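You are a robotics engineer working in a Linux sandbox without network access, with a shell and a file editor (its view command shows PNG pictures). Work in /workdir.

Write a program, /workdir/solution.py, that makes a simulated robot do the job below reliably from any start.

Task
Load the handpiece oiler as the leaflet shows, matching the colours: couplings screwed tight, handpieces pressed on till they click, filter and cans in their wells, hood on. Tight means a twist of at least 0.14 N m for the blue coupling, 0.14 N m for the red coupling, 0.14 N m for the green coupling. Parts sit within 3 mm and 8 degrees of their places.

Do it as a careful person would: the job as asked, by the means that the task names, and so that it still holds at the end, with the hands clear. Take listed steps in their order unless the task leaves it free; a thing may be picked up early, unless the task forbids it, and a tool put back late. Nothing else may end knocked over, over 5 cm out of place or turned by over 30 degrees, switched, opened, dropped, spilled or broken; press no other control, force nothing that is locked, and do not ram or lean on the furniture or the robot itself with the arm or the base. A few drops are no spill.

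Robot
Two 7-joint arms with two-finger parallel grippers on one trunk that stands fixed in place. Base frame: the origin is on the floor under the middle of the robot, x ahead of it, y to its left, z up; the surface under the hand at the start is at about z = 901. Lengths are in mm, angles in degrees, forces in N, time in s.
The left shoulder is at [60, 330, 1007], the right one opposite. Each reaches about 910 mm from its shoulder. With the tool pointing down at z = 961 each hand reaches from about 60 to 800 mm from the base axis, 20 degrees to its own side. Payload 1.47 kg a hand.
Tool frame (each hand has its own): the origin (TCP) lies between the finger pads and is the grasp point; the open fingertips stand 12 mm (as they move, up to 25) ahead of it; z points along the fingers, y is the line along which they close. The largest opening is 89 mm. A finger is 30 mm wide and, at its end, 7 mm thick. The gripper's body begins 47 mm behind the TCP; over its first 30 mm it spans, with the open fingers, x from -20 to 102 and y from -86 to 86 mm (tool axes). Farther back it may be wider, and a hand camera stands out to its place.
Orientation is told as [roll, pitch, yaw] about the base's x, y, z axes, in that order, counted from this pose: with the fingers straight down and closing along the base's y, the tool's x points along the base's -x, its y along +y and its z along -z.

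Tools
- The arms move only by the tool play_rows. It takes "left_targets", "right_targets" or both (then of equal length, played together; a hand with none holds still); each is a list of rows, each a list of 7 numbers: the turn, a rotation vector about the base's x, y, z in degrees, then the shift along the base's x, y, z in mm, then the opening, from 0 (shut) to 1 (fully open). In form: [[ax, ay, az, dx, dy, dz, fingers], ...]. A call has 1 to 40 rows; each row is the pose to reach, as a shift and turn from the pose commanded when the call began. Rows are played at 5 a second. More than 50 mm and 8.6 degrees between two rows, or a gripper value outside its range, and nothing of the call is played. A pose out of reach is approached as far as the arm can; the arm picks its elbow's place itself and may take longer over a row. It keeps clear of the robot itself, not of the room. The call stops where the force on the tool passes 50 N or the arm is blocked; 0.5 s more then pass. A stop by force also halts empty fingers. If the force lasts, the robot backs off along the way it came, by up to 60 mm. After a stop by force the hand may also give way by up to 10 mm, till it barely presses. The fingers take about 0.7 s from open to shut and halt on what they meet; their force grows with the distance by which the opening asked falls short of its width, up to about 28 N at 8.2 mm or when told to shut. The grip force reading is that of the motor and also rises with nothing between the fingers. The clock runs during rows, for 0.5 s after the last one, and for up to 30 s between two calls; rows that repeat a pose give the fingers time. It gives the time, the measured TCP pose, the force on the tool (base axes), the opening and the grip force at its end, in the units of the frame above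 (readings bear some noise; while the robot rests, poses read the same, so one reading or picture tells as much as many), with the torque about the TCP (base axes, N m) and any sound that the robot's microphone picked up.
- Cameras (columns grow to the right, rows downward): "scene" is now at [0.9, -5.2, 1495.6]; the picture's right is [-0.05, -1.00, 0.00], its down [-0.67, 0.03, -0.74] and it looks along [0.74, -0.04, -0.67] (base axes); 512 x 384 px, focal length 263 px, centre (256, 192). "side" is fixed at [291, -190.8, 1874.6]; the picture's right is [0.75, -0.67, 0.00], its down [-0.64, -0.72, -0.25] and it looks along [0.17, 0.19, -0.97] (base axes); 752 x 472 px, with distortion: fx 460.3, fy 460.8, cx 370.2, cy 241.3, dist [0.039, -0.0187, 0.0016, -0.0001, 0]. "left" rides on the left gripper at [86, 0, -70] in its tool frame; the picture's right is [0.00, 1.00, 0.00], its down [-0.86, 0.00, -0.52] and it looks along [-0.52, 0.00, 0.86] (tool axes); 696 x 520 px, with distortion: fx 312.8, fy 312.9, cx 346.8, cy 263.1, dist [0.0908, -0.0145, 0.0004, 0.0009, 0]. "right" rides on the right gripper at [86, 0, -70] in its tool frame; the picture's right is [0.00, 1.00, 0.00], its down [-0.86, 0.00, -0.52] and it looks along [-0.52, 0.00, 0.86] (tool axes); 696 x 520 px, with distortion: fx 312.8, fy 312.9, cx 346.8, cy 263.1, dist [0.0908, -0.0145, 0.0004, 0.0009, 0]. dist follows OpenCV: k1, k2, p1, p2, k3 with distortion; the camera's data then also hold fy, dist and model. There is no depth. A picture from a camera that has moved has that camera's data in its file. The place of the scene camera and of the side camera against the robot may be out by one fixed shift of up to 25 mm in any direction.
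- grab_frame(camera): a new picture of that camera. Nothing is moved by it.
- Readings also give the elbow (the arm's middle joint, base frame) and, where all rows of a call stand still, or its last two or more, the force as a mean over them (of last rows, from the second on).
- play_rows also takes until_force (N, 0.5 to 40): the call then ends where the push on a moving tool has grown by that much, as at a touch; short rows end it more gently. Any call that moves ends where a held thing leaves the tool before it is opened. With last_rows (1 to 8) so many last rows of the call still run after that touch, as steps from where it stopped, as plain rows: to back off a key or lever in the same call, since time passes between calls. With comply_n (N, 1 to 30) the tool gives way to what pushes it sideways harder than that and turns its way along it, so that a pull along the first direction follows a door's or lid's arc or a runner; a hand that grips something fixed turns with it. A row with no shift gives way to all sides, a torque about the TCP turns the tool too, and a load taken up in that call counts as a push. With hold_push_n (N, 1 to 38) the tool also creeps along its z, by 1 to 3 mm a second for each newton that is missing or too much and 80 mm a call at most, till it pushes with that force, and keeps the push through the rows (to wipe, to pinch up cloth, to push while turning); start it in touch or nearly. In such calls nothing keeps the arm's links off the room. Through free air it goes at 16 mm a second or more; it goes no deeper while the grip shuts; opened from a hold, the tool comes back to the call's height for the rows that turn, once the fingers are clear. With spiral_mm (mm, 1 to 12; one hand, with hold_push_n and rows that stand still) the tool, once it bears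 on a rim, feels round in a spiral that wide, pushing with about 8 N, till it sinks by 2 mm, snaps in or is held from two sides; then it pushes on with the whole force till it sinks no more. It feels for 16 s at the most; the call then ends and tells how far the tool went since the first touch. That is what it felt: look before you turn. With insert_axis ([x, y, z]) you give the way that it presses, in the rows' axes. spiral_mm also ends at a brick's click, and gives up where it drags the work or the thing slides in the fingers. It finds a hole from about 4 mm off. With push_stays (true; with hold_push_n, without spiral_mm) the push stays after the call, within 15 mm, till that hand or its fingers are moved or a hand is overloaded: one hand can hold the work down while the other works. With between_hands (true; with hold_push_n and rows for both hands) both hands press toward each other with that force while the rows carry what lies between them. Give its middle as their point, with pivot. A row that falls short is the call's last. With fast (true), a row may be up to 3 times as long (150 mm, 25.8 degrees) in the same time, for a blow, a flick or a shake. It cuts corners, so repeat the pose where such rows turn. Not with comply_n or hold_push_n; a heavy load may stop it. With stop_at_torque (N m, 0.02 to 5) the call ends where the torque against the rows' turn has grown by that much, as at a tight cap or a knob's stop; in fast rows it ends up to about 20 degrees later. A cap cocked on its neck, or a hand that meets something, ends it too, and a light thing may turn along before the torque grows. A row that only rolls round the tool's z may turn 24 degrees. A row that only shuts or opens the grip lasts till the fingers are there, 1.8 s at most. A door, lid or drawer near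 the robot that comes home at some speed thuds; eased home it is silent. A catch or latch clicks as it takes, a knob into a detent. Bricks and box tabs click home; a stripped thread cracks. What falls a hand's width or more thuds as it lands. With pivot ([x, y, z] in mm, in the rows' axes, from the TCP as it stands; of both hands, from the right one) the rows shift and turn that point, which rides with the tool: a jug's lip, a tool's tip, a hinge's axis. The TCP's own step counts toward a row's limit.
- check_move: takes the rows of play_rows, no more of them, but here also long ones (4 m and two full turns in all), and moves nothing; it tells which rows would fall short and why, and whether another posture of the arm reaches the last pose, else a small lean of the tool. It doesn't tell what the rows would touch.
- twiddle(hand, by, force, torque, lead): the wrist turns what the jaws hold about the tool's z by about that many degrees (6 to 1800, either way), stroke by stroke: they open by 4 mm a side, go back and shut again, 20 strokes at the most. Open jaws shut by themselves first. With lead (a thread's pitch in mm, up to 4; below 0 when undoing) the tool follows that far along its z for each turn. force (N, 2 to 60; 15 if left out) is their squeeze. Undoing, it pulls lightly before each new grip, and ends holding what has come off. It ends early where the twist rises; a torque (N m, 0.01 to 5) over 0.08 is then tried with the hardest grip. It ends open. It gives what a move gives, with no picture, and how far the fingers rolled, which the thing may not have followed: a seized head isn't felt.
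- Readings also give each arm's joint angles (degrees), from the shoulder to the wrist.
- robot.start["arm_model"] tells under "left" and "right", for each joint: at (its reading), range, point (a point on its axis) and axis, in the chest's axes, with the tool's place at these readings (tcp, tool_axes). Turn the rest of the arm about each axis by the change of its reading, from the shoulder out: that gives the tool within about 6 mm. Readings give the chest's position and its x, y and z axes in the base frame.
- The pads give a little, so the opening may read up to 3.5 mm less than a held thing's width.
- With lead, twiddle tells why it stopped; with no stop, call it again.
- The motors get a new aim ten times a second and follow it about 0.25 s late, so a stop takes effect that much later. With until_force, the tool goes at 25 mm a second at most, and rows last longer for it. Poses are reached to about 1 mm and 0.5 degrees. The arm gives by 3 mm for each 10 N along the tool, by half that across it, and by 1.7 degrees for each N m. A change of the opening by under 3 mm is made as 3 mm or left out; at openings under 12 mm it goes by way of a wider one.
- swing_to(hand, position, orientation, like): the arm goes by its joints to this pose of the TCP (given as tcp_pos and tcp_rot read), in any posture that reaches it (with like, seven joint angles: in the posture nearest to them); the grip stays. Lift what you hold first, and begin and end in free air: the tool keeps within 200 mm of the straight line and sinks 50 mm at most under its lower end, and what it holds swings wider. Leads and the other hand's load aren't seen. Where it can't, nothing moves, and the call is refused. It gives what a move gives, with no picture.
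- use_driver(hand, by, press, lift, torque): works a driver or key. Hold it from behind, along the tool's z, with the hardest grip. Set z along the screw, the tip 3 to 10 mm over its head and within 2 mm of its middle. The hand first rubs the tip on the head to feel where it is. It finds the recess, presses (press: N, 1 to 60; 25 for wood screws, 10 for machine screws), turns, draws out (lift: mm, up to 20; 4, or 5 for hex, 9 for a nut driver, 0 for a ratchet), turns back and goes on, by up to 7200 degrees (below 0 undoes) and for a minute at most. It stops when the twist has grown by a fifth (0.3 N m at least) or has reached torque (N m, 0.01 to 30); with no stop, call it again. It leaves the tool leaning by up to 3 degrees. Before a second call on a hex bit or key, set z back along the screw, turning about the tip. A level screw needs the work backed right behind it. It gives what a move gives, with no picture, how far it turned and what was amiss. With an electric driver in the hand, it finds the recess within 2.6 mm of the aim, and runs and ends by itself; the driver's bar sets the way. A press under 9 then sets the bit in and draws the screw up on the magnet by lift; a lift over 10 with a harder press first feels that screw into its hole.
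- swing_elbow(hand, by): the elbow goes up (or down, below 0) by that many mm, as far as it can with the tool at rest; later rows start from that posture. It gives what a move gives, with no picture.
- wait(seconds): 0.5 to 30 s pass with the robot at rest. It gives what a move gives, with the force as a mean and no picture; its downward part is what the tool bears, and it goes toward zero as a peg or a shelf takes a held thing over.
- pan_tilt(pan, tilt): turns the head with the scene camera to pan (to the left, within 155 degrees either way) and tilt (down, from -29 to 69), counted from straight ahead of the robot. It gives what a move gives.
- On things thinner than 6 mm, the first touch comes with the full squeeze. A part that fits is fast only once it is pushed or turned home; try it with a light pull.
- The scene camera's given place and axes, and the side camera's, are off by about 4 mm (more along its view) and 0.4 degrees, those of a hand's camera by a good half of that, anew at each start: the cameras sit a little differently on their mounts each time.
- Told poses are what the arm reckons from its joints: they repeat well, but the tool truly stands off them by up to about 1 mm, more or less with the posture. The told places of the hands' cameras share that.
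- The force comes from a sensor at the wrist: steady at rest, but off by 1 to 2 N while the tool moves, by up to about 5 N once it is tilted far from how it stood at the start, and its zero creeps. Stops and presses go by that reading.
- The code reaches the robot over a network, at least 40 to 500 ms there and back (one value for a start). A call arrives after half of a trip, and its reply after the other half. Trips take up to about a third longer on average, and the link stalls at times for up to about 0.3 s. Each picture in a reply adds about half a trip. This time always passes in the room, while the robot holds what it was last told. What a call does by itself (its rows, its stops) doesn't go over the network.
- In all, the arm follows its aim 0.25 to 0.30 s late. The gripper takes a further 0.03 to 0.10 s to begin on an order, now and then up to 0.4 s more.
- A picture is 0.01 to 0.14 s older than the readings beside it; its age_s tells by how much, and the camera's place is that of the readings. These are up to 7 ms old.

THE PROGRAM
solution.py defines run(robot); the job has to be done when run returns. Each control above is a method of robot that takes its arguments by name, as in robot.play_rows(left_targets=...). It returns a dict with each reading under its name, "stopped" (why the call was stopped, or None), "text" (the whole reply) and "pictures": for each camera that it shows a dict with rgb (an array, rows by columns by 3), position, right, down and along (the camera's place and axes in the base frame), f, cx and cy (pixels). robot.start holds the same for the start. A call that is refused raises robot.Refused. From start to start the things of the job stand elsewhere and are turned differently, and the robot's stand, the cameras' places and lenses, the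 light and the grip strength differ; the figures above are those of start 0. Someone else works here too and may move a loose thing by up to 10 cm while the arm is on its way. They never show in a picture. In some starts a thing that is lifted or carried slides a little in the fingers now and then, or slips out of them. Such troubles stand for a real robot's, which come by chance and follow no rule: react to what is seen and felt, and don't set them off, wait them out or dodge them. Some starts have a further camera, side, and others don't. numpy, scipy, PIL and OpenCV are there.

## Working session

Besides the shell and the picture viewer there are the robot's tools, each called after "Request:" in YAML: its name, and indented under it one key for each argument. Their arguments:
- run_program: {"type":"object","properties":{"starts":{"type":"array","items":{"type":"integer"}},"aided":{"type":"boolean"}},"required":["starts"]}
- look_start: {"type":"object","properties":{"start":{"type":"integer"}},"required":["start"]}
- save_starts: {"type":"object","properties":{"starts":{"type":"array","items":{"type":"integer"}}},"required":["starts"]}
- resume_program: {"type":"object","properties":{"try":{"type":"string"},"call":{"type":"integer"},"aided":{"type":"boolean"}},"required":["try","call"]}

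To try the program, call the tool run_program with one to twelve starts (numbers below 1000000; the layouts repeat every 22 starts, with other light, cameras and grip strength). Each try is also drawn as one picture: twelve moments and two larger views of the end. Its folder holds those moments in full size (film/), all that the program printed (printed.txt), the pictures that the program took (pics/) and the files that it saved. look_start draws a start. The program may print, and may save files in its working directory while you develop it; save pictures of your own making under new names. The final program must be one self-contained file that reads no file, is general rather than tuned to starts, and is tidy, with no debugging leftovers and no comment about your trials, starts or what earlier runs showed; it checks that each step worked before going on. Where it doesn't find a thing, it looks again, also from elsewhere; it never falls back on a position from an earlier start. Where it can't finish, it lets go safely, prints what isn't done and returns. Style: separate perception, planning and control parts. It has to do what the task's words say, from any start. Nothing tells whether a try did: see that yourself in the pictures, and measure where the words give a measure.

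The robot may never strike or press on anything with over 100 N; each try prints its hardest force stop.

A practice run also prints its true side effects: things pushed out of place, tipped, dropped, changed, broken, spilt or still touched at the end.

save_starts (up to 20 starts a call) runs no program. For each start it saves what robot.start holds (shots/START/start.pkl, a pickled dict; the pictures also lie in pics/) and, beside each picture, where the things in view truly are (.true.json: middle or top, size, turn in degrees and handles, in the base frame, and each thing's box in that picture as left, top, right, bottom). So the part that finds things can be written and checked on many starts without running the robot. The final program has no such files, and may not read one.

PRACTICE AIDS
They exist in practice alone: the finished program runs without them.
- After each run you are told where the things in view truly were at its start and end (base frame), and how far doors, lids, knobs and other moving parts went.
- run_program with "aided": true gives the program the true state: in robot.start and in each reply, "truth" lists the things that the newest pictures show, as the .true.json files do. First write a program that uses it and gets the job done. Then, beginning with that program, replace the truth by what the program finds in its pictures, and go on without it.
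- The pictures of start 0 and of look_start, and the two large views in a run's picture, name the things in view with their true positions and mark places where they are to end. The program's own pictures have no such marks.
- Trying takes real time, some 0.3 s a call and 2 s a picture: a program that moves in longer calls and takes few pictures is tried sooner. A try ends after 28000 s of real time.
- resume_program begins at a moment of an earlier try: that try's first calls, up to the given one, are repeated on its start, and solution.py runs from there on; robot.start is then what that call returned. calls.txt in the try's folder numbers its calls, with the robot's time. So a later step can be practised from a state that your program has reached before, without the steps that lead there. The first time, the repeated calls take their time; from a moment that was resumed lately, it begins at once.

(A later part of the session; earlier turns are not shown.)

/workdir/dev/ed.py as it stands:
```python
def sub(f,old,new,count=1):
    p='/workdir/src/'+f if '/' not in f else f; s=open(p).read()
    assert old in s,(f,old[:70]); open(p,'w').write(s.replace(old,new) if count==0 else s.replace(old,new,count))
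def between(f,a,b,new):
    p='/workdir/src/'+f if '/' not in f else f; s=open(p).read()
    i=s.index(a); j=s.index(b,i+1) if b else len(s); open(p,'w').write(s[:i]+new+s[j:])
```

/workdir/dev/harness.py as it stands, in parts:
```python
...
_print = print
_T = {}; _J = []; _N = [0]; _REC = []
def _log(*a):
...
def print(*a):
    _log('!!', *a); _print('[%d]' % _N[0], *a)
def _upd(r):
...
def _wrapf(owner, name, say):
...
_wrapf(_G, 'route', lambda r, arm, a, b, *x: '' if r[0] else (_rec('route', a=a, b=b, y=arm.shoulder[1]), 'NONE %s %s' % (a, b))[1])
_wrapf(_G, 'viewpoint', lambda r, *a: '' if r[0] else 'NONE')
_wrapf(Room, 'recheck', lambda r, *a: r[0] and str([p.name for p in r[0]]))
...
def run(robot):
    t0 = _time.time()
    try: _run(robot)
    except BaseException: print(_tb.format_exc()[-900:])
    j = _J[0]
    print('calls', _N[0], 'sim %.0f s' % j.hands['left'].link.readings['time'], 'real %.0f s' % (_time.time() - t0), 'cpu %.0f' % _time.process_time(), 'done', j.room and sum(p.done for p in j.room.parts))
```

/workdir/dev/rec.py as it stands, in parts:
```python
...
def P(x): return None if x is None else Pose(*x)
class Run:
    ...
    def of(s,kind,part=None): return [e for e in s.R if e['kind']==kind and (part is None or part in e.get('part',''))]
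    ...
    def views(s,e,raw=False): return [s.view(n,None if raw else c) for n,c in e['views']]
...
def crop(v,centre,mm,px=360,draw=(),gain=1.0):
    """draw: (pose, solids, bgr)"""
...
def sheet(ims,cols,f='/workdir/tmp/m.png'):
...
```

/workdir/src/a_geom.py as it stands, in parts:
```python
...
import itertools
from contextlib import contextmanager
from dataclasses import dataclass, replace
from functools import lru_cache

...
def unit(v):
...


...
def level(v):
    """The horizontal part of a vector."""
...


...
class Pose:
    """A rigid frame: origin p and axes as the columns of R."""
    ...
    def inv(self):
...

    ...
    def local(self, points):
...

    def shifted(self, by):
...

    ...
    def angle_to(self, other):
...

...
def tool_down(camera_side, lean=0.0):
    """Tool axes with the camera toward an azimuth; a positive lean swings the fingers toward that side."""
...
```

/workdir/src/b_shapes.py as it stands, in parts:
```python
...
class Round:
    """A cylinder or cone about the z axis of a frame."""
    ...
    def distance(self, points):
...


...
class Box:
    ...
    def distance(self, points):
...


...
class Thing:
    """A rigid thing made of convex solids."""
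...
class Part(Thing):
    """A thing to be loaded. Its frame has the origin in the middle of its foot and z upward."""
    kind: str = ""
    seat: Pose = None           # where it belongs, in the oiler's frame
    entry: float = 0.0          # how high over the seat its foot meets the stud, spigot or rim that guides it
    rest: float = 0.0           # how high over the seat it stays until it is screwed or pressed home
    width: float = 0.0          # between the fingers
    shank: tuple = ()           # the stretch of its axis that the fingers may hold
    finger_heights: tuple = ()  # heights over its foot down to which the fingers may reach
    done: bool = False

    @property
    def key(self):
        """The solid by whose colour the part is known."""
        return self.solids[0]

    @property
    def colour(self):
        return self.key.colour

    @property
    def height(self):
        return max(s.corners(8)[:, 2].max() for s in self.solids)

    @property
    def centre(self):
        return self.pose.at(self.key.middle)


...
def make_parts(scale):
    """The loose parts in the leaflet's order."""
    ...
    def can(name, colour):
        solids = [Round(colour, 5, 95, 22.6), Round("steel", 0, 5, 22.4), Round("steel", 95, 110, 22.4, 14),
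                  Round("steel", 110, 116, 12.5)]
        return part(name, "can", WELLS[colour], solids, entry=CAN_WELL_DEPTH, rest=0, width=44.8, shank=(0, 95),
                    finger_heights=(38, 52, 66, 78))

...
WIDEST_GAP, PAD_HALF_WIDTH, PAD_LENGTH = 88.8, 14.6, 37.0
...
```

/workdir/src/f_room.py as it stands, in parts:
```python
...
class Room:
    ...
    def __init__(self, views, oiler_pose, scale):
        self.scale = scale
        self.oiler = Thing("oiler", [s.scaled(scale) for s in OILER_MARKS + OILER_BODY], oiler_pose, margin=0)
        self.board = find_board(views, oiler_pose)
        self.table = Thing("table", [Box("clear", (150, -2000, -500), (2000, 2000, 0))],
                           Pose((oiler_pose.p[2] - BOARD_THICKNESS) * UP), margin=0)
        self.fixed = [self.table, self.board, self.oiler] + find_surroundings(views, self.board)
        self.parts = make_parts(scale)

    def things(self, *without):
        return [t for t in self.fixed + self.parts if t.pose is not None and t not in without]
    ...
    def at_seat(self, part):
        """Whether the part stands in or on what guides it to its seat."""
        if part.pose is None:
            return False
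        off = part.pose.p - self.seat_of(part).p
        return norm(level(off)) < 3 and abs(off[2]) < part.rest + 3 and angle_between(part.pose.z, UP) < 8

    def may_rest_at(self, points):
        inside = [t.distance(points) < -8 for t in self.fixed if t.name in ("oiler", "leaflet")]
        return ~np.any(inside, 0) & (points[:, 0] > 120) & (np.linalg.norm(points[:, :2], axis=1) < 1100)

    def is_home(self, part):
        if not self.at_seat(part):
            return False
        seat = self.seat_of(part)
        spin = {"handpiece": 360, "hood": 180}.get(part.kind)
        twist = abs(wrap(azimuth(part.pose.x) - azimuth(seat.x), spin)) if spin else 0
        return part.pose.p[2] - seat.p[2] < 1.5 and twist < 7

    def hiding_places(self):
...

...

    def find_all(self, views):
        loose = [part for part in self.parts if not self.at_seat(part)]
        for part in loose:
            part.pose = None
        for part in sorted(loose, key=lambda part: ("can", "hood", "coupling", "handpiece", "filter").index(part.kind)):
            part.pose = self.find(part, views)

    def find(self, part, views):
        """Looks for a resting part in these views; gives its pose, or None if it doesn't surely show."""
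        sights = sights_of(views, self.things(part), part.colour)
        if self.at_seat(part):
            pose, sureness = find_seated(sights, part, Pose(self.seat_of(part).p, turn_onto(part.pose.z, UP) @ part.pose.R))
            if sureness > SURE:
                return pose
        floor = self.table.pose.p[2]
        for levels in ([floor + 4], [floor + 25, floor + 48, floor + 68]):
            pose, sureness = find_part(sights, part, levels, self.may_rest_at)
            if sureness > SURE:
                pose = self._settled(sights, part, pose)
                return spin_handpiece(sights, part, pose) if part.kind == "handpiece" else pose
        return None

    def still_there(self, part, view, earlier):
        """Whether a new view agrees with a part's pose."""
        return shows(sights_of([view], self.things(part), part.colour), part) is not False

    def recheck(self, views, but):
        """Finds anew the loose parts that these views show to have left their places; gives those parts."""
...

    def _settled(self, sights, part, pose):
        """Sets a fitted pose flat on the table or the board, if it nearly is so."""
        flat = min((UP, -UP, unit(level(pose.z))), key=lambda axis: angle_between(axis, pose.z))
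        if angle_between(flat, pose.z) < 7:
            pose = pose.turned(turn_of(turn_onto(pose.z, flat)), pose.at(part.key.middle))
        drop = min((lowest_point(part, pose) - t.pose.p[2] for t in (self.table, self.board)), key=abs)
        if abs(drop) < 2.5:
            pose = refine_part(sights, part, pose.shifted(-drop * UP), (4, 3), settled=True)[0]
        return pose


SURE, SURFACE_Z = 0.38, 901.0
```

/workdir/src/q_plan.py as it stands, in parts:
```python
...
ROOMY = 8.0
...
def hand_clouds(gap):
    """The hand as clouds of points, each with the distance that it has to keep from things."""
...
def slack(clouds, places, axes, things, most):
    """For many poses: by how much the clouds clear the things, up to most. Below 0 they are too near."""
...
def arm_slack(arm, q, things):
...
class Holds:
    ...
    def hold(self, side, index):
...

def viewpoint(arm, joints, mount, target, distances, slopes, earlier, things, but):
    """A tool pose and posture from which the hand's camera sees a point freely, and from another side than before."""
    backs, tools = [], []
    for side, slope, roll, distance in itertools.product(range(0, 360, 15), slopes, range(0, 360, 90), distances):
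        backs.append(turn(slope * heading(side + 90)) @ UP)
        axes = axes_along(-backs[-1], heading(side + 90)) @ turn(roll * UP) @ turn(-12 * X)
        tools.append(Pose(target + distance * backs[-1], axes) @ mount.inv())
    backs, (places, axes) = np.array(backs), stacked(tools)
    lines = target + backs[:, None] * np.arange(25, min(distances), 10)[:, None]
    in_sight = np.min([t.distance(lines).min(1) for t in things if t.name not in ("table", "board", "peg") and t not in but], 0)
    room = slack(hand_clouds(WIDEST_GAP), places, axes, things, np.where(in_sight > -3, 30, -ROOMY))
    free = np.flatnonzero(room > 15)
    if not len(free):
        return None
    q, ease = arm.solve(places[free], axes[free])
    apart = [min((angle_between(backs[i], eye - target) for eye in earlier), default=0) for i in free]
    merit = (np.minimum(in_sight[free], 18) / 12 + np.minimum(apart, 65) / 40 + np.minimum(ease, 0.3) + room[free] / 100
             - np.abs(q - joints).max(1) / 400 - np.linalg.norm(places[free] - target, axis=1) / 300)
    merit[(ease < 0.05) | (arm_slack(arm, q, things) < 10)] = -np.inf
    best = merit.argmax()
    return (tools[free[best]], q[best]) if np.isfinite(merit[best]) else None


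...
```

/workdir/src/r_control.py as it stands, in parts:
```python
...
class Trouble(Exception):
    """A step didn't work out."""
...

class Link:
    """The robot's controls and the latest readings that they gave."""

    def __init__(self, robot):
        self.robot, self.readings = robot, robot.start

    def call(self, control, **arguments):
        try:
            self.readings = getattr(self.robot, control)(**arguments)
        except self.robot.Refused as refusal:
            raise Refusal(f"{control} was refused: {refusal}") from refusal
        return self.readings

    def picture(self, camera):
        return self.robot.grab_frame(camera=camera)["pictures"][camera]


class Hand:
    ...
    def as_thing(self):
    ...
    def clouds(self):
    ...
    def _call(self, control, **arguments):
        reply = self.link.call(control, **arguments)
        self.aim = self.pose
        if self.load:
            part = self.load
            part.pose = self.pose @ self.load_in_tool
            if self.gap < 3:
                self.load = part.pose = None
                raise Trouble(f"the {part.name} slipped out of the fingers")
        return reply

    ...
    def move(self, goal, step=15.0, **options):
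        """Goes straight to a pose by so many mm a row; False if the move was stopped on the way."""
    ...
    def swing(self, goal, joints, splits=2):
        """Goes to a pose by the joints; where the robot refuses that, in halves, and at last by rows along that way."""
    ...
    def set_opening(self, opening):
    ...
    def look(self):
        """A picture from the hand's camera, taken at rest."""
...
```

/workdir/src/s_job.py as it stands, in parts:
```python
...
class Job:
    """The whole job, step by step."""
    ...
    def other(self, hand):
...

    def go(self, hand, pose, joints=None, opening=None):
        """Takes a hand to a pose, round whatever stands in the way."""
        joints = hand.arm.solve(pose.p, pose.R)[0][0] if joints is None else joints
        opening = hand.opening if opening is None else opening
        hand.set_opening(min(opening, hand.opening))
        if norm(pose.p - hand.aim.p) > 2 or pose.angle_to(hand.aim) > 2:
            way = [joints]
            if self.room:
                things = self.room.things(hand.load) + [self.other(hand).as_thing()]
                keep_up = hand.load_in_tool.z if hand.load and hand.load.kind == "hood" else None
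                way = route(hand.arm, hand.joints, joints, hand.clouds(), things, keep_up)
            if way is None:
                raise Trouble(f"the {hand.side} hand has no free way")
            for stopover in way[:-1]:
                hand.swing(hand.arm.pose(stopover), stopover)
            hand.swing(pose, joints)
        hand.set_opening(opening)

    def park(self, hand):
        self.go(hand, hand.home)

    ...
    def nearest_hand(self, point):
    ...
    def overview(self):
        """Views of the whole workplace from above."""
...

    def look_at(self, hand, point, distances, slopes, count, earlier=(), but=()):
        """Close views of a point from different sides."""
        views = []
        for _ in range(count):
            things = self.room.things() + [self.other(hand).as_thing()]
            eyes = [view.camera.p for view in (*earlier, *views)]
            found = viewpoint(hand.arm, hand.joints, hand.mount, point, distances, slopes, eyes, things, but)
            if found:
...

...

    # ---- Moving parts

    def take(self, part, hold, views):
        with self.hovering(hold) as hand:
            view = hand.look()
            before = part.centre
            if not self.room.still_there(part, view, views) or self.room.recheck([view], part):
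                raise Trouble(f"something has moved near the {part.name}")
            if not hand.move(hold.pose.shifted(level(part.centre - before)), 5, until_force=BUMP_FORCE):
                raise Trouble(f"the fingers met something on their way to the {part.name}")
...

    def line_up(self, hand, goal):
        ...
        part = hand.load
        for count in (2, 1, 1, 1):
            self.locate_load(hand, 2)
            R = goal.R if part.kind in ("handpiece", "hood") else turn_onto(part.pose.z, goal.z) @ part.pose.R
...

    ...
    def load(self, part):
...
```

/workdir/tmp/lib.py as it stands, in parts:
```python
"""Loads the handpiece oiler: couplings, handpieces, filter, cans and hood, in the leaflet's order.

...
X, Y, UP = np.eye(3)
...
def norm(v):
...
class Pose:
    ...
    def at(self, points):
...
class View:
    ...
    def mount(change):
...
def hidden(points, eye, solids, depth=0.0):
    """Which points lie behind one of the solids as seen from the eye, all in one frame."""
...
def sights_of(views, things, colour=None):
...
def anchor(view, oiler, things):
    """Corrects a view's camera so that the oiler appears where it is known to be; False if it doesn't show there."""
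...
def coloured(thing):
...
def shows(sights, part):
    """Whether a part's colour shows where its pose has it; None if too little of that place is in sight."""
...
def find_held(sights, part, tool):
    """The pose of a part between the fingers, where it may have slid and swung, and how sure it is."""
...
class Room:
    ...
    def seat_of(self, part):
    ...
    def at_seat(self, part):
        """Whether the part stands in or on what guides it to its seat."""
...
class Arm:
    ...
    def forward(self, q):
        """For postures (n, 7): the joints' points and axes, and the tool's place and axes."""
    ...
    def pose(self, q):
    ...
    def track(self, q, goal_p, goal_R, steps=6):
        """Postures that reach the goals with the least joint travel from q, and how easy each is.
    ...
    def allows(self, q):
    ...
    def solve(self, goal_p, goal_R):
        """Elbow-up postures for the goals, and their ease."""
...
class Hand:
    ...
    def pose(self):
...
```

```bash
cd /workdir && python3 - <<'E'
import sys; sys.path[:0]=['/workdir/dev']
from ed import *
H='/workdir/dev/harness.py'
sub(H,"_log('!!', *a); _print('[%d]' % _N[0], *a)","_log('!!', _N[0], *a)")
sub(H,"print(_tb.format_exc()[-900:])","_log('!! CRASH', _tb.format_exc()[-900:])")
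E
cat > dev/lg.sh <<'E'
#!/bin/sh
# lg.sh run from to [all]: compact log between two call numbers
awk -v a=$2 -v b=$3 '{ if ($1+0>0) n=$1+0; if (n>=a && n<=b) print }' /workdir/runs/$1/log.txt | { if [ -z "$4" ]; then grep -v "PIC\|play_ \[0. 0. 0.\]  at.*gap 8[89]\| swing .*gap [0-9.]*  $"; else cat; fi; } | sed -E 's/stopped in row ([0-9]+) \((left|right) hand\): the force on the tool changed.*/STOPF/; s/\{.until_force.: ([0-9]+).0\}/uf\1/; s/ \([0-9.]+s\)$//; s/, / /g; s/  +/ /g; s/\[ /[/g; s/ \]/]/g; s/swing_to was refused: it found no way there; nothing moved//; s/(F \[[^]]*\]) \[[^]]*\]/\1/' | cut -c1-190
E
sh dev/lg.sh 012_start13 28 135; echo; grep -h -A2 REFUSED runs/012*/log.txt | sed 's/swing_to was refused: it found no way there; nothing moved//' | cut -c1-150 | head -30
```

```text
 find mist filter foot [536. 132.9 924.8] tilt 90.0 az 170 yaw -9.8 | TRUE(34) err [0.9 0.6 -0.2] tilt 90 yaw 170
 next_move mist filter: l lean 19 cam 170 open 45 -> l lean 70 cam -40 open 45 seat True merit 1.4
35 56 l play_ [0. 0. 0.] at [474.7 117.2 1048.9] [-0.1 -20.9 60.0] F [-0.3 0.4 0.0] gap 46.0 
39 62 l play_ [9.4 -1.6 -54.2] uf8 at [482.1 143.2 939.9] [-0.1 -20.0 -9.7] F [-0.3 -0.1 -0.1] gap 46.0 
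40 64 l play_ [0. 0. 0.] at [482.0 142.6 940.0] [-0.1 -20.0 -9.7] F [-0.2 -0.4 -0.1] gap 29.2 
41 66 l play_ [0. 0. 45.] at [481.3 142.6 985.6] [-0.1 -20.0 -9.7] F [0.0 -0.1 -0.6] gap 29.2 
44 73 l play_ [0. 0. -15.9] uf4 at [690.1 -107.8 1038.9] [-0.1 69.9 139.9] F [0.1 0.6 -0.1] gap 29.2 
 anchor pic 47 True shift [1.3 0.7 1.]
 anchor pic 51 True shift [1.6 -0.3 0.5]
 anchor pic 55 True shift [1.2 0. 0.4]
 find_held mist filter sure 0.70 slid [0.9 -1.8 1.] 0.3 foot [703.8 -116.8 984.5] tilt 0.3 az -162 yaw 139.9 seatoff [1.8 1.9 29.3] | TRUE(55) err [0.7 0.1 -0.] tilt 2 yaw -49
56 88 l play_ [-1.7 -0.7 -0.2] uf8 at [687.8 -108.8 1039.2] [0.8 69.5 140.8] F [-0.3 0.2 -0.1] gap 29.2 
57 92 l play_ [0. 0. -32.1] uf4 at [687.6 -109.2 1024.2] [0.9 69.9 140.8] F [-0.4 -1.1 0.9] gap 29.2 STOPF
58 94 l play_ [0. 0. 14.6] at [688.0 -108.6 1040.1] [0.8 70.0 140.8] F [-0.5 0.0 -0.5] gap 29.2 
 anchor pic 60 True shift [1.6 -0.3 0.4]
 anchor pic 64 True shift [1.2 0.6 1.2]
 anchor pic 68 True shift [1.1 0.3 0.3]
 find_held mist filter sure 0.70 slid [0. -0.9 0.6] 0.2 foot [702.6 -117.6 985.4] tilt 0.2 az 170 yaw 139.9 seatoff [0.7 0.9 30.2] | TRUE(68) err [1.5 0.4 -0.1] tilt 1 yaw -49
69 104 l play_ [-0.7 -0.5 -0.2] uf8 at [687.2 -109.0 1039.5] [0.8 69.9 140.7] F [-0.1 0.0 0.1] gap 29.2 
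70 109 l play_ [0. 0. -32.1] uf4 at [687.6 -109.0 1020.7] [0.8 70.4 140.7] F [-0.1 0.0 -0.1] gap 28.8 STOPF
71 112 l play_ [0. 0. 0.] {'hold_push_n': 8 'spiral_mm': 3 'insert_axis': [0 0 -1]} at [687.7 -109.3 1009.8] [-0.1 70.4 140.0] F [0.1 0.2 0.8] gap 28.8 stopped in row 2 (left hand): it sank 
72 113 l play_ [0. 0. 0.] at [687.7 -109.3 1009.7] [-0.1 70.4 140.0] F [-0.3 0.3 0.0] gap 45.6 
74 118 l play_ [-24.2 20.3 45.1] at [663.3 -89.5 1054.6] [-0.1 70.4 139.9] F [-0.1 0.3 0.3] gap 45.6 
 anchor pic 79 True shift [0.7 -0.2 -0.]
 anchor pic 82 True shift [2.1 0.1 -0.5]
 find_seated sure 0.45
 find mist filter foot [701. -118.2 955.2] tilt 0.2 az 179 yaw 140.1 seatoff [-0.8 0. 0.] | TRUE(82) err [0.9 0.8 -0.3] tilt 1 yaw -51
 load DONE mist filter
====== 82 cleaner can
 find_part sure 0.51
 find cleaner can foot [578. 192.2 917.7] tilt 0.0 az 0 yaw -0.0 | TRUE(91) err [1. -0.8 -0.] tilt 0 yaw 62
 next_move cleaner can: r lean 19 cam 44 open 60 -> r lean 19 cam 19 open 60 seat True merit 2.1
93 154 r play_ [0. 0. 0.] at [300.1 -519.8 1199.9] [-0.1 10.0 144.9] F [0.2 0.0 0.1] gap 60.0 
98 166 r play_ [10.2 10.2 -81.9] uf8 at [571.8 186.1 995.8] [0.0 20.1 -135.0] F [0.1 0.0 0.0] gap 60.0 
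99 167 r play_ [0. 0. 0.] at [571.4 185.6 996.6] [-0.1 20.2 -135.0] F [0.0 0.7 0.0] gap 43.2 
100 170 r play_ [0. 0. 45.] at [571.8 185.9 1041.1] [-0.1 20.1 -135.0] F [0.0 0.1 -1.7] gap 42.8 
104 175 r play_ [0. 0. -9.1] uf4 at [682.7 -183.7 1068.9] [0.2 19.9 -159.7] F [0.0 0.0 -1.4] gap 42.8 
 anchor pic 109 True shift [0.9 0.2 -0.]
 anchor pic 113 True shift [2.2 1.2 0.3]
 anchor pic 117 True shift [1.1 -0. 0.6]
 find_held cleaner can sure 0.81 slid [1.4 0.3 -1.1] 0.6 foot [692.2 -180.9 991.4] tilt 0.4 az 152 yaw -24.8 seatoff [1.5 -0. 36.2] | TRUE(117) err [0.8 0.2 0.7] tilt 0 yaw 40
118 193 r play_ [-0.5 0.2 -0.3] uf8 at [681.8 -183.7 1068.8] [0.0 19.5 -159.7] F [0.2 0.0 -1.3] gap 42.8 
119 200 r play_ [0. 0. -38.9] uf4 at [681.8 -183.4 1034.1] [0.1 19.6 -159.7] F [0.4 0.0 0.4] gap 42.8 STOPF
120 201 r play_ [0. 0. 0.] at [681.8 -183.4 1034.2] [0.1 19.6 -159.7] F [0.2 -0.1 0.1] gap 60.0 
123 208 r play_ [-13.6 -4.9 81.9] at [667.5 -188.5 1115.9] [0.1 19.6 -159.8] F [0.3 0.1 -0.2] gap 60.0 
 anchor pic 128 True shift [1.7 0.6 0.3]
 anchor pic 132 True shift [1.3 0.7 1.]
 find_seated sure 0.30
 find_part sure 0.29
 find_part sure 0.30
 find cleaner can None
!! Trouble: the cleaner can isn't where it was.

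42 REFUSED  [ 700.1 -107.6 1048.1] [ 15.3  17.7   1.  121.5 -10.8 -29.5   7.1]
43 81 r swing   at [666.2, -114.6, 1070.7] [39.5, 49.9, -113.3] q [ 18   6   3 125   8 -11 -36] gap 30.0  
44 83 r swing   at [699.8, -107.6, 1048.3] [0.5, 70.1, -157.7] q [ 15  18   2 122  -9 -30   6] gap 30.0  
--
136 REFUSED  [ 638.7  -27.1 1149.2] [ 36.   12.5  -1.3 118.   11.2 -30.9  -8.4]
137 285 l swing   at [516.5, 78.3, 1085.2] [44.1, 7.8, -130.8] q [ 28 -19   1 137  10  18  67] gap 45.6  
138 REFUSED  [ 638.7  -27.1 1149.2] [ 36.   12.5  -1.3 118.   11.2 -30.9  -8.4]
139 287 l swing   at [594.1, 21.9, 1123.9] [50.3, 43.3, -150.1] q [ 38  -3  -7 128   5  -7  34] gap 45.6  
140 289 l swing   at [638.9, -27.6, 1148.8] [0.7, 80.0, 151.8] q [ 36  13  -1 118  12 -31  -8] gap 45.6  
```

```bash
cd /workdir && cat > dev/moved.py <<'E'
import sys; sys.path[:0]=['/workdir/dev']
from rec import *
for name in sys.argv[1:]:
  for d in sorted(glob.glob('/workdir/runs/'+name)):
    r=Run(d); last={}; out=[]; cur=''
    for e in r.R:
        if e['kind']=='load': cur=e['part']
        for n,t in e['truth'].items():
            if n in last and n!=cur and t['n']!=last[n]['n'] and (norm(np.subtract(t['centre'],last[n]['centre']))>(6.5 if t['n']<12 else 1.8) or abs(t['tilt']-last[n]['tilt'])>30 or (n=='handpiece oiler' and t['yaw']!=last[n]['yaw'])):
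                out.append('%s %d-%d %s'%(n,last[n]['n'],t['n'],np.subtract(t['centre'],last[n]['centre']).astype(int)))
            last[n]=t
    print(os.path.basename(d),'; '.join(out))
E
python3 dev/moved.py '012*'; sh dev/lg.sh 012_start13 121 132 all | grep -v anchor;  grep -h "route NONE" runs/012*/log.txt | cut -c1-170 | uniq -w 100
```

```text
012_start0 green coupling 40-49 [0 2 0]
012_start13 blue coupling 55-60 [ 2 -2  0]; red coupling 55-60 [2 2 0]; green coupling 55-60 [0 3 1]; mist filter 164-168 [ 16 -22   0]; green coupling 164-168 [2 2 0]; handpiece oiler 164-168 [ 17 -21   0]
012_start14 blue coupling 56-61 [0 3 0]; red coupling 56-61 [ 1 -2  0]
012_start2 oil can 151-160 [-72 -31 -36]; cleaner can 151-160 [-77  13 -36]; splash hood 151-160 [-326 -289    4]; blue coupling 151-160 [-2  0  0]; red coupling 151-160 [-2  2  0]; splash hood 160-170 [-40  58 -11]
012_start3 splash hood 115-124 [-2 -4  0]; mist filter 202-205 [ 3 -1  0]; handpiece oiler 202-205 [ 3 -2  0]
012_start5 red coupling 38-47 [1 2 0]; green coupling 38-47 [-1  3  0]
121 204 l swing at [454.9 9.9 1263.6] [71.0 6.8 -131.9] q [40 -30 -1 135 0 4 82] gap 88.8 
122 206 l swing at [299.4 519.3 1200.3] [0.2 10.1 -144.8] q [-38 -36 -1 112 0 93 -3] gap 88.8 
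123 208 r play_ [-13.6 -4.9 81.9] at [667.5 -188.5 1115.9] [0.1 19.6 -159.8] F [0.3 0.1 -0.2] gap 60.0 
124 210 r swing at [550.0 -161.0 1219.1] [31.2 5.0 -162.4] q [33 15 2 61 -33 106 10] gap 60.0 
125 212 r swing at [631.6 -96.8 1075.8] [51.6 11.6 -165.7] q [42 38 -2 59 -49 99 30] gap 60.0 
126 213 r play_ [0. 0. 0.] at [631.7 -97.3 1075.3] [51.6 11.6 -165.6] F [-0.1 0.2 0.0] gap 88.8 
128 PIC right
129 216 r swing at [502.2 -150.4 1285.7] [51.3 11.6 -165.8] q [49 16 -2 59 -54 118 17] gap 88.8 
130 219 r swing at [678.8 -224.6 1121.1] [-0.1 -31.3 74.9] q [0 24 -2 68 32 82 101] gap 88.8 
132 PIC right
 find_seated sure 0.30
 find_part sure 0.29
 find_part sure 0.30
 find cleaner can None
!! Trouble: the cleaner can isn't where it was.
    route NONE [ 62.4  13.7   1.1 110.5 -83.   66.   36.9] [-38.9 -35.5  -0.  112.3   0.7  93.2  -3.8] (0.5s)
    route NONE [ 9.7 13.7  0.1 99.9 40.  98.7 49.1] [ 92.7  -1.3  -0.  120.3 -47.   88.6  51.8] (0.4s)
    route NONE [ 7.8 27.   1.  76.1 51.8 75.1 85.1] [ 69.9  52.4  -0.   70.7 -84.1  97.8 123.5] (0.3s)
    route NONE [ 7.5 26.6  1.4 76.7 51.6 74.5 84.8] [ 69.9  52.4  -0.   70.7 -84.1  97.8 123.5] (0.3s)
    route NONE [ -8.1   7.7  -0.4 109.    1.6  48.2 -95.8] [ 51.9 -11.5   0.  126.3   0.   65.2 104.8] (0.6s)
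    route NONE [-11.7  47.8   1.6  55.7  65.  104.  -26.6] [  -6.1  -20.4    0.   159.7  121.1   65.  -146.1] (0.3s)
```

```bash
cd /workdir && sh dev/lg.sh 012_start13 161 171 all | grep -v "anchor\|find"; echo; sh dev/lg.sh 012_start3 198 207 all | grep -v "anchor\|find"; echo; sh dev/lg.sh 012_start3 110 124 all | grep -v "anchor\|find"; echo;  sh dev/lg.sh 012_start2 145 162 all | grep -v "anchor"
```

```text
161 PIC right
162 265 r swing at [429.8 33.2 1058.2] [46.3 13.0 -151.8] q [62 18 2 88 -43 96 46] gap 88.8 
164 PIC right
165 269 r swing at [750.8 -428.2 1137.1] [51.0 11.7 -150.6] q [1 21 1 80 -51 55 0] gap 88.8 
166 271 r swing at [848.8 -442.9 1007.1] [51.2 11.7 -150.5] q [1 48 -2 58 -52 50 3] gap 88.8 
168 PIC right
169 276 r swing at [844.9 -469.1 1020.6] [-41.7 14.1 92.9] q [-11 39 2 73 -6 25 76] gap 88.8 
171 PIC right
!! Trouble: the cleaner can isn't where it was.

199 PIC left
200 401 l swing at [410.4 -58.7 1101.3] [-0.3 -26.0 60.0] q [58 19 1 72 -24 101 -63] gap 88.9 
202 PIC left
203 406 l swing at [729.6 84.4 1106.1] [-26.4 17.0 66.7] q [13 31 2 62 20 63 -100] gap 88.9 
205 PIC left
206 411 l swing at [599.3 55.4 1217.3] [-28.6 -2.7 115.9] q [38 24 -1 51 -26 93 -32] gap 88.9 
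207 413 l swing at [662.9 -34.4 1086.3] [-50.9 12.7 135.0] q [47 39 -2 58 -51 78 16] gap 83.2 
!! Trouble: the left arm fell short of its goal (None).
!! the left arm fell short of its goal (None)

During handling of the above exception another exception occurred:

Traceback (most recent call last):
 File "solution.py" line 2041 in run
 try: _run(robot)
 ~~~~^^^^^^^
 File "solution.py" line 1945 in run
 job.do()
 ~~~~~~^^
 File "solution.py" line 1937 in do
 self.load(part)
 ~~~~~~~~~^^^^^^
 File "solution.py" line 2047 in _only
 if part.kind in ('filter' 'can' 'hood'): _load1(self part)
 ~~~~~~^^^^^^^^^^^^
 File "solution.py" line 2013 in g
 r = f(*a **k); m = say([r] *a **k)
 File "solution.py" line 1919 in load
 self.recover()
 ~~~~~~~~~~~~^^
 File "solution.py" line 2053 in _recover
 if _tr[0] > 3: raise RuntimeError('too much trouble')
 ^^^^^^^^^^^^^^^^^^^^^^^^^^^^^^^^^^^^^^
RuntimeError: too much trouble

!! calls 207 sim 413 s real 569 s cpu 72 done 1

110 223 l swing at [610.1 409.2 1043.8] [-15.2 -0.1 93.5] q [-14 3 5 105 1 56 -96] gap 63.8 
112 PIC left
113 230 l play_ [13.5 0.8 -102.5] uf8 at [624.3 410.1 941.5] [-15.1 -0.1 93.6] F [0.1 -0.1 0.9] gap 63.8 
114 232 l play_ [0. 0. 0.] at [624.2 410.1 941.5] [-15.1 -0.1 93.5] F [0.3 0.0 0.8] gap 46.7 
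115 234 l play_ [0. 0. 45.] at [624.2 410.1 986.7] [-15.1 -0.1 93.6] F [0.1 -0.2 -0.9] gap 46.7 
 route NONE [-8.1 7.7 -0.4 109. 1.6 48.2 -95.8] [51.9 -11.5 0. 126.3 0. 65.2 104.8]
!! Trouble: the left hand has no free way.
116 238 l swing at [414.9 327.9 1117.3] [-11.5 0.8 103.4] q [7 -33 -4 125 -5 76 -72] gap 46.7 
117 241 l swing at [312.1 173.1 988.2] [-15.3 -0.1 123.4] q [42 -40 0 150 -16 68 -8] gap 46.7 
118 247 l play_ [0. 0. -81.] uf4 at [312.0 172.9 941.4] [-15.3 -0.1 123.4] F [-0.2 0.0 -1.0] gap 46.7 STOPF
119 248 l play_ [0. 0. 0.] at [312.2 172.8 941.5] [-15.3 -0.1 123.3] F [0.1 0.0 0.5] gap 66.9 
120 251 l play_ [-15.7 -10.6 142.8] at [296.1 162.6 1084.0] [-15.3 -0.1 123.3] F [-0.2 0.1 0.4] gap 66.9 
121 253 l swing at [313.8 176.1 1064.4] [0.1 -6.0 134.8] q [31 -30 1 128 -1 88 -13] gap 66.9 
122 254 l play_ [0. 0. 0.] at [313.7 176.1 1064.3] [0.0 -6.0 134.7] F [-0.1 -0.3 0.5] gap 88.9 
124 PIC left

145 221 l swing at [575.3 283.6 1105.1] [51.9 12.4 -105.3] q [6 -22 0 142 2 7 72] gap 88.8 
147 PIC left
 find splash hood foot [676.5 289. 898.8] tilt 0.0 az 0 yaw 3.0 | TRUE(147) err [-1.5 0. -0.6] tilt 0 yaw 3
148 224 l play_ [0. 0. 0.] at [575.3 283.7 1105.2] [51.9 12.4 -105.3] F [0.0 -2.6 3.6] gap 54.8 
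149 226 l swing at [675.7 288.7 1107.5] [0.2 9.9 -176.8] q [4 22 0 68 -1 80 8] gap 54.8 
151 PIC left
152 231 l play_ [4.8 0.2 -54.8] uf8 at [680.3 289.4 1053.5] [0.2 10.0 -176.7] F [0.3 -0.6 0.5] gap 54.8 
153 232 l play_ [0. 0. 0.] at [680.3 289.0 1053.4] [0.2 10.0 -177.0] F [1.0 -1.0 0.5] gap 46.4 
154 235 l play_ [0. 0. 45.] at [680.4 289.0 1098.2] [0.2 10.0 -177.0] F [0.2 -0.5 -1.7] gap 46.4 
155 236 l swing at [610.4 294.2 1158.1] [0.2 9.9 -177.0] q [4 9 0 77 -1 84 7] gap 46.4 
156 238 l swing at [353.7 -0.7 1090.4] [-0.1 9.9 -177.1] q [50 -12 2 111 -8 75 57] gap 46.4 
157 240 l play_ [0. 0. -33.] uf4 at [354.2 0.4 1057.3] [-0.1 9.9 -177.2] F [0.2 -0.7 -1.4] gap 46.4 
158 243 r swing at [447.5 -96.7 1018.4] [-0.5 -50.7 135.3] q [10 14 0 100 40 99 49] gap 88.8 
160 PIC right
 route NONE [9.7 13.7 0.1 99.9 40. 98.7 49.1] [92.7 -1.3 -0. 120.3 -47. 88.6 51.8]
161 248 r swing at [300.7 -518.9 1198.6] [0.0 9.9 145.2] q [-37 -36 -1 112 0 93 -3] gap 88.8 
162 249 l play_ [0. 0. 45.] at [354.2 -0.2 1102.5] [-0.1 9.9 -177.2] F [0.4 -0.7 -1.8] gap 46.4 
!! Trouble: the right hand has no free way.
```

```bash
cd /workdir && grep "can \|recheck\|Trouble:" runs/012_start2/log.txt | cut -c1-120 | head -12; cat > tmp/t.py <<'E'
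import sys; sys.path[:0]=['dev']
from rec import *
ims=[]
for name,n,pn in (('012_start13',132,'cleaner'),('012_start5',144,'cleaner'),('012_start14',132,'cleaner'),('012_start3',168,'cleaner'),('012_start13',82,'filter'),('012_start2',73,'filter')):
    r=Run(name); e=[e for e in r.of('find',pn) if e['n']==n][0]
    room=r.room(e); p=room.P[e['part']]; pose=room.seat_of(p) if room.at_seat(p) else p.pose
    for v in r.views(e): ims.append(crop(v,pose.at(UP*p.height/2),75,340,[(pose,p.solids,(0,255,255)),(room.oiler.pose,coloured(room.oiler),(0,255,0))]))
sheet(ims,4)
E
python3 tmp/t.py
```

```text
    find cleaner can None (1.1s)
    find oil can foot [588.8 227.  898.8] tilt 0.0 az 0 yaw -0.0 | TRUE(27) err [-0.2 -1.  -1.2] tilt 0 yaw 3 (0.6s)
    find cleaner can None (1.0s)
    find oil can foot [588.8 227.  898.8] tilt 0.0 az 0 yaw -0.0 | TRUE(53) err [-0.2 -1.  -1.2] tilt 0 yaw 3 (0.6s)
!! Trouble: the mist filter isn't where it was.
    find cleaner can None (1.1s)
    find oil can foot [588.7 227.  898.8] tilt 0.0 az 0 yaw -0.0 | TRUE(99) err [-0.3 -1.  -1.2] tilt 0 yaw 3 (0.6s)
    find oil can None (0.2s)
    recheck ['oil can'] (0.3s)
!! Trouble: the right hand has no free way.
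!! Trouble: the right hand has no free way.
!! Trouble: the right hand has no free way.
```

View /workdir/tmp/m.png

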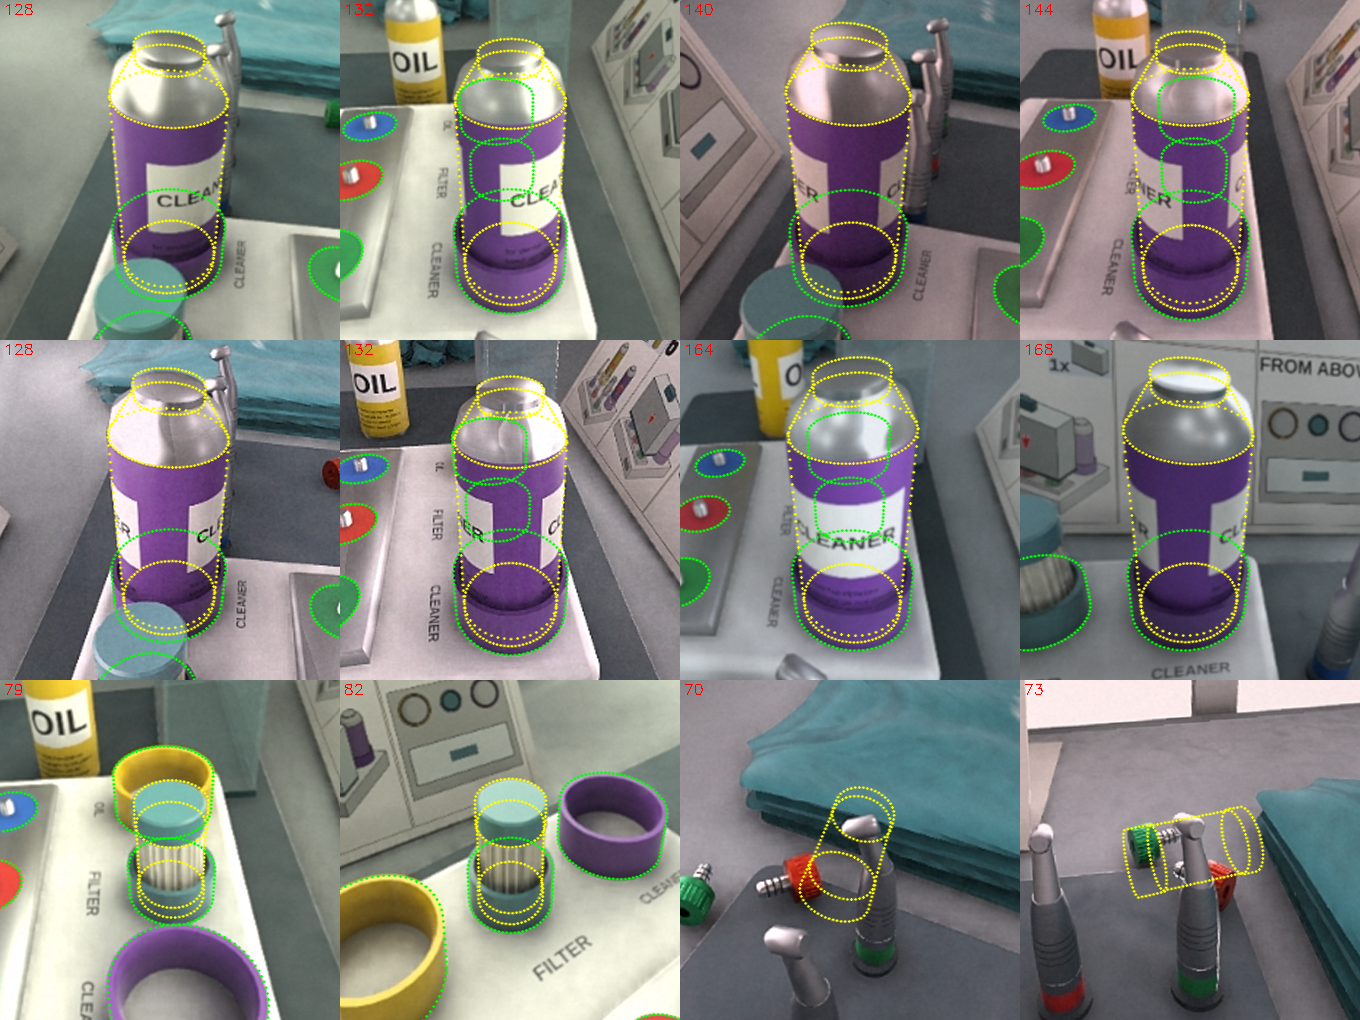

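```bash
cd /workdir && python3 - <<'E'
import sys; sys.path[:0]=['/workdir/dev']
from ed import *
between('q_plan.py','def viewpoint(',None,'''def viewpoints(arm, joints, mount, target, slopes, earlier, things, subject):
    """Tool poses with postures from which the hand's camera sees a point freely, and from other sides than before.

    slopes is the range of angles from the vertical, earlier are the cameras' places so far. The best come first.
    """
    in_picture = unit([(x, y, 1) for x, y in ((0, 0.35), (0, 0.05), (0, -0.3), (-0.35, -0.3), (0.35, -0.3))])
    tools = [tool_down(side, lean) for side in range(0, 360, 15) for lean in (-30, -15, 0, 15, 30, 45, 60)]
    options = [(R, -R @ mount.R @ ray, distance) for R in tools for ray in in_picture for distance in (220, 270, 330, 400)]
    axes, backs, distances = (np.array(column) for column in zip(*options))
    slope = np.degrees(np.arccos(backs[:, 2]))
    axes, backs, distances = (a[(slope > slopes[0]) & (slope < slopes[1])] for a in (axes, backs, distances))
    places = target + distances[:, None] * backs - axes @ mount.p
    lines = target + backs[:, None] * np.linspace(25, distances, 30).T[..., None]
    in_sight = np.min([t.distance(lines).min(1) for t in things
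                       if t is not subject and t.name not in ("table", "board", "peg")], 0)
    room = slack(hand_clouds(WIDEST_GAP), places, axes, things, np.where(in_sight > -3, 50, -ROOMY))
    free = np.flatnonzero(room > 20)
    if not len(free):
        return []
    q, ease = arm.solve(places[free], axes[free])
    apart = np.degrees(np.arccos(np.clip(backs[free] @ unit(np.reshape(earlier, (-1, 3)) - target).T, -1, 1)))
    merit = (np.minimum(in_sight[free], 18) / 12 + apart.min(1, initial=60) / 40 + np.minimum(ease, 0.4) + room[free] / 100
             - np.abs(q - joints).max(1) / 400 - np.abs(q[:, 4]) / 150 - distances[free] / 250)
    merit[(ease < 0.1) | (arm_slack(arm, q, things) < 20) | (q[:, 5] < 15)] = -np.inf
    return [(Pose(places[free[k]], axes[free[k]]), q[k]) for k in np.argsort(-merit)[:30:6] if np.isfinite(merit[k])]


def route(arm, start, goal, clouds, things, keep_up=None):
    """Postures to swing through from start to goal, as clear of things as can be; None if there is no way.

    keep_up is a direction in the tool frame that has to stay near the vertical.
    """
    def costs(nodes, pairs):
        legs = [np.linspace(nodes[i], nodes[j], int(np.abs(nodes[i] - nodes[j]) @ [10, 10, 6, 8, 4, 4, 2] / 20) + 4)
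                for i, j in pairs]
        q = np.vstack(legs)
        _, _, places, axes = arm.forward(q)
        room = np.minimum(slack(clouds, places, axes, things, 45), arm_slack(arm, q, things) + 15)
        tipped = np.zeros(len(q)) if keep_up is None else np.degrees(np.arccos(np.clip((axes @ keep_up)[:, 2], -1, 1)))
        for leg in np.split(np.arange(len(q)), np.cumsum([len(leg) for leg in legs])[:-1]):
            ends, gone = leg[[0, -1]], 0.5 * np.maximum(np.arange(len(leg)) - 5, 0) - 1
            needed = np.minimum(np.minimum(room[ends[0]] + gone, room[ends[1]] + gone[::-1]), 14)
            fine = (room[leg] >= needed).all() and (room[leg] < -2).sum() < 6 and tipped[leg].max() < tipped[ends].max() + 12
            yield 15 + len(leg) + (((45 - room[leg]) / 10) ** 2).sum() if fine else np.inf

    def stopovers():
        ends = arm.forward([start, goal])[2]
        for share in (0, 1, 0.35, 0.65):
            q, place = start + share * (goal - start), ends[0] + share * (ends[1] - ends[0])
            inward = unit(level(arm.shoulder - place))
            shifts = ((60, 0), (130, 0), (60, 70), (130, 100), (210, 0), (210, 140))[::1 if share in (0, 1) else 3]
            places = np.array([place + rise * UP + pull * inward for rise, pull in shifts])
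            axes = np.tile(arm.pose(q).R, (len(places), 1, 1))
            postures, ease = arm.track(np.tile(q, (len(places), 1)), places, axes, steps=10)
            yield from postures[(ease > -0.7) & arm.allows(postures) & (slack(clouds, places, axes, things, 20) > 14)]

    def straightened(a, b):
        """The postures after a up to b, with more between them where the tool's way is much bent."""
        places = arm.forward(np.linspace(a, b, 7))[2]
        stray = np.linalg.norm(places - np.linspace(places[0], places[-1], 7), axis=1).max()
        if stray < 90 and places[:, 2].min() > places[[0, -1], 2].min() - 20:
            return [b]
        return straightened(a, (a + b) / 2) + straightened((a + b) / 2, b)

    if next(costs([start, goal], [(0, 1)])) < 130:
        return straightened(start, goal)
    nodes = [start, goal, *stopovers()]
    pairs = list(itertools.combinations(range(len(nodes)), 2))
    graph = np.full((len(nodes), len(nodes)), np.inf)
    graph[tuple(np.transpose(pairs))] = list(costs(nodes, pairs))
    onward = dijkstra(graph, directed=False, indices=1, return_predecessors=True)[1]
    if onward[0] < 0:
        return None
    way, at = [], 0
    while at != 1:
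        way += straightened(nodes[at], nodes[onward[at]])
        at = onward[at]
    return way


''')
sub('b_shapes.py','''    done: bool = False
''','''    lost: bool = True           # not seen at its pose, which then only tells where it last was
    done: bool = False
''')
sub('b_shapes.py','''Round("steel", 95, 110, 22.4, 14),
                  Round("steel", 110, 116, 12.5)]''','''Round("label", 45, 80, 23.3),
                  Round("steel", 95, 104, 22.4, 20.3), Round("steel", 104, 110, 20.3, 12), Round("steel", 110, 115, 12)]''')
sub('f_room.py','''        self.fixed = [self.table, self.board, self.oiler] +''','''        trunk = Thing("trunk", [Box("clear", (-150, -130, 0), (100, 130, 1650))], Pose())
        self.fixed = [self.table, self.board, self.oiler, trunk] +''')
sub('f_room.py','''        self.parts = make_parts(scale)
''','''        self.parts = make_parts(scale)
        self.mistaken = []  # parts with places where they seemed to be, but a closer look didn't show them
''')
sub('f_room.py','''        if part.pose is None:
            return False
        off''','''        if part.lost:
            return False
        off''')
between('f_room.py','    def may_rest_at(','    def is_home','''    def may_rest_at(self, part, points):
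        ruled_out = ([t.distance(points) < -8 for t in self.fixed if t.name in ("oiler", "leaflet")]
                     + [np.linalg.norm(points - place, axis=1) < 25 for which, place in self.mistaken if which is part])
        return ~np.any(ruled_out, 0) & (points[:, 0] > 120) & (np.linalg.norm(points[:, :2], axis=1) < 1100)

''')
between('f_room.py','    def find_all(','    def find(self','''    def find_all(self, views):
        """Looks for all loose parts; a second time for those that others, unknown till then, may have hidden."""
        loose = sorted((part for part in self.parts if not self.at_seat(part)), key=lambda part: -part.height)
        for part in loose:
            self.update(part, views)
        for part in loose:
            if part.lost:
                self.update(part, views)

    def update(self, part, views):
        pose = self.find(part, views)
        part.pose, part.lost = pose or part.pose, pose is None

''')
sub('f_room.py','levels, self.may_rest_at)','levels, partial(self.may_rest_at, part))')
sub('a_geom.py','import lru_cache','import lru_cache, partial')
sub('a_geom.py','import contextmanager','import contextmanager, suppress')
between('f_room.py','    def still_there(','    def _settled','''    def recheck(self, views):
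        """Marks as lost the loose parts that these views show to have left their places, and gives them."""
        gone = [part for part in self.parts if not part.lost and not self.at_seat(part)
                and shows(sights_of(views, self.things(part), part.colour), part) is False]
        for part in gone:
            part.lost = True
        return gone

''')
sub('r_control.py','''                self.load = part.pose = None
''','''                self.load, part.pose, part.lost = None, None, True
''')
between('s_job.py','    def go(self','    def park','''    def way_to(self, hand, joints):
        if not self.room:
            return [joints]
        things = self.room.things(hand.load) + [self.other(hand).as_thing()]
        keep_up = hand.load_in_tool.z if hand.load and hand.load.kind == "hood" else None
        return route(hand.arm, hand.joints, joints, hand.clouds(), things, keep_up)

    def go(self, hand, pose, joints=None, opening=None):
        """Takes a hand to a pose, round whatever stands in the way."""
        joints = hand.arm.solve(pose.p, pose.R)[0][0] if joints is None else joints
        opening = hand.opening if opening is None else opening
        hand.set_opening(min(opening, hand.opening))
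        if norm(pose.p - hand.aim.p) > 2 or pose.angle_to(hand.aim) > 2:
            way = self.way_to(hand, joints)
            if way is None:
                raise NoWay(f"the {hand.side} hand has no free way")
            for stopover in way[:-1]:
                hand.swing(hand.arm.pose(stopover), stopover)
            hand.swing(pose, joints)
        hand.set_opening(opening)

''')
sub('r_control.py','''class Link:''','''class NoWay(Trouble):
    """No free way to a pose was found, and nothing was moved."""


class Link:''')
between('s_job.py','    def look_at(','    # ---- Moving parts','''    def look_at(self, hand, point, slopes, subject=None, count=2):
        """Close views of a point from different sides."""
        views = []
        for _ in range(count):
            things = self.room.things() + [self.other(hand).as_thing()]
            eyes = [view.camera.p for view in views]
            for pose, joints in viewpoints(hand.arm, hand.joints, hand.mount, point, slopes, eyes, things, subject):
                with suppress(NoWay):
                    self.go(hand, pose, joints, WIDEST_GAP)
                    views.append(hand.look())
                    break
        return views

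    def search(self, part):
        """Looks all over the workplace for a lost part."""
        self.room.find_all(self.overview())
        for point in self.room.hiding_places():
            if part.lost:
                self.room.update(part, self.look_at(self.nearest_hand(point), point, (15, 45)))
        if part.lost:
            self.room.mistaken.clear()
            raise Trouble(f"the {part.name} is nowhere in sight")

    def locate(self, part):
        """Measures a resting part's pose from close by."""
        if part.lost:
            self.search(part)
        seated = self.room.at_seat(part)
        views = self.look_at(self.nearest_hand(part.centre), part.centre, (42, 65) if seated else (20, 52), part)
        for view in views if seated else ():
            anchor(view, self.room.oiler, self.room.things(self.room.oiler))
        if [gone for gone in self.room.recheck(views) if gone is not part]:
            self.room.find_all(self.overview())
        self.room.update(part, views)
        if part.lost:
            self.room.mistaken.append((part, part.centre))
            raise Trouble(f"the {part.name} isn't where it was")
        return views

    def locate_load(self, hand):
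        """Measures how a hand holds its part, with its own camera and the other hand's."""
        part = hand.load
        views = self.look_at(self.other(hand), part.pose.at(8 * UP), (40, 70), part) + [hand.look()]
        arm = [hand.as_thing()]
        for view in views if self.room.oiler.distance(part.pose.p) < 60 else ():
            anchor(view, self.room.oiler, self.room.things(self.room.oiler) + arm * (view is not views[-1]))
        tool = views[-1].camera @ hand.mount.inv()
        things = self.room.things(part)
        sights = sights_of(views[:-1], things + arm, part.colour) + sights_of(views[-1:], things, part.colour)
        part.pose = part.pose.shifted(-tool.local(part.pose.at(part.height / 2 * UP))[1] * tool.y)
        pose, sureness = find_held(sights, part, tool)
        if sureness < SURE:
            raise Trouble(f"the {part.name} can't be made out between the fingers")
        part.pose, hand.load_in_tool = pose, hand.pose.inv() @ pose

''')
sub('s_job.py','''            view = hand.look()
            before = part.centre
            if not self.room.still_there(part, view, views) or self.room.recheck([view], part):
                raise Trouble(f"something has moved near the {part.name}")
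            if not hand.move(hold.pose.shifted(level(part.centre - before)), 5,''','''            if self.room.recheck([hand.look()]):
                raise Trouble(f"something has moved near the {part.name}")
            if not hand.move(hold.pose, 5,''')
sub('s_job.py','''        for count in (2, 1, 1, 1):
            self.locate_load(hand, 2)''','''        for _ in range(4):
            self.locate_load(hand)''')
H='/workdir/dev/harness.py'
sub(H,"_wrapf(_G, 'viewpoint',","_wrapf(_G, 'viewpoints',")
E
cat > dev/only_look.py <<'E'
def _only(self, part):
    if part.lost:
        t = _T.get(part.name)
        if not t: return
        part.pose = Pose(np.array(t['centre']) - part.height / 2 * UP); part.lost = False
    views = self.look_at(self.nearest_hand(part.centre), part.centre, (20, 52), part)
    for p in self.room.recheck(views): p.lost = False
    self.room.update(part, views)
Job.load = _only
E
sh dev/build.sh dev/only_look.py
```

```text
(no output)
```

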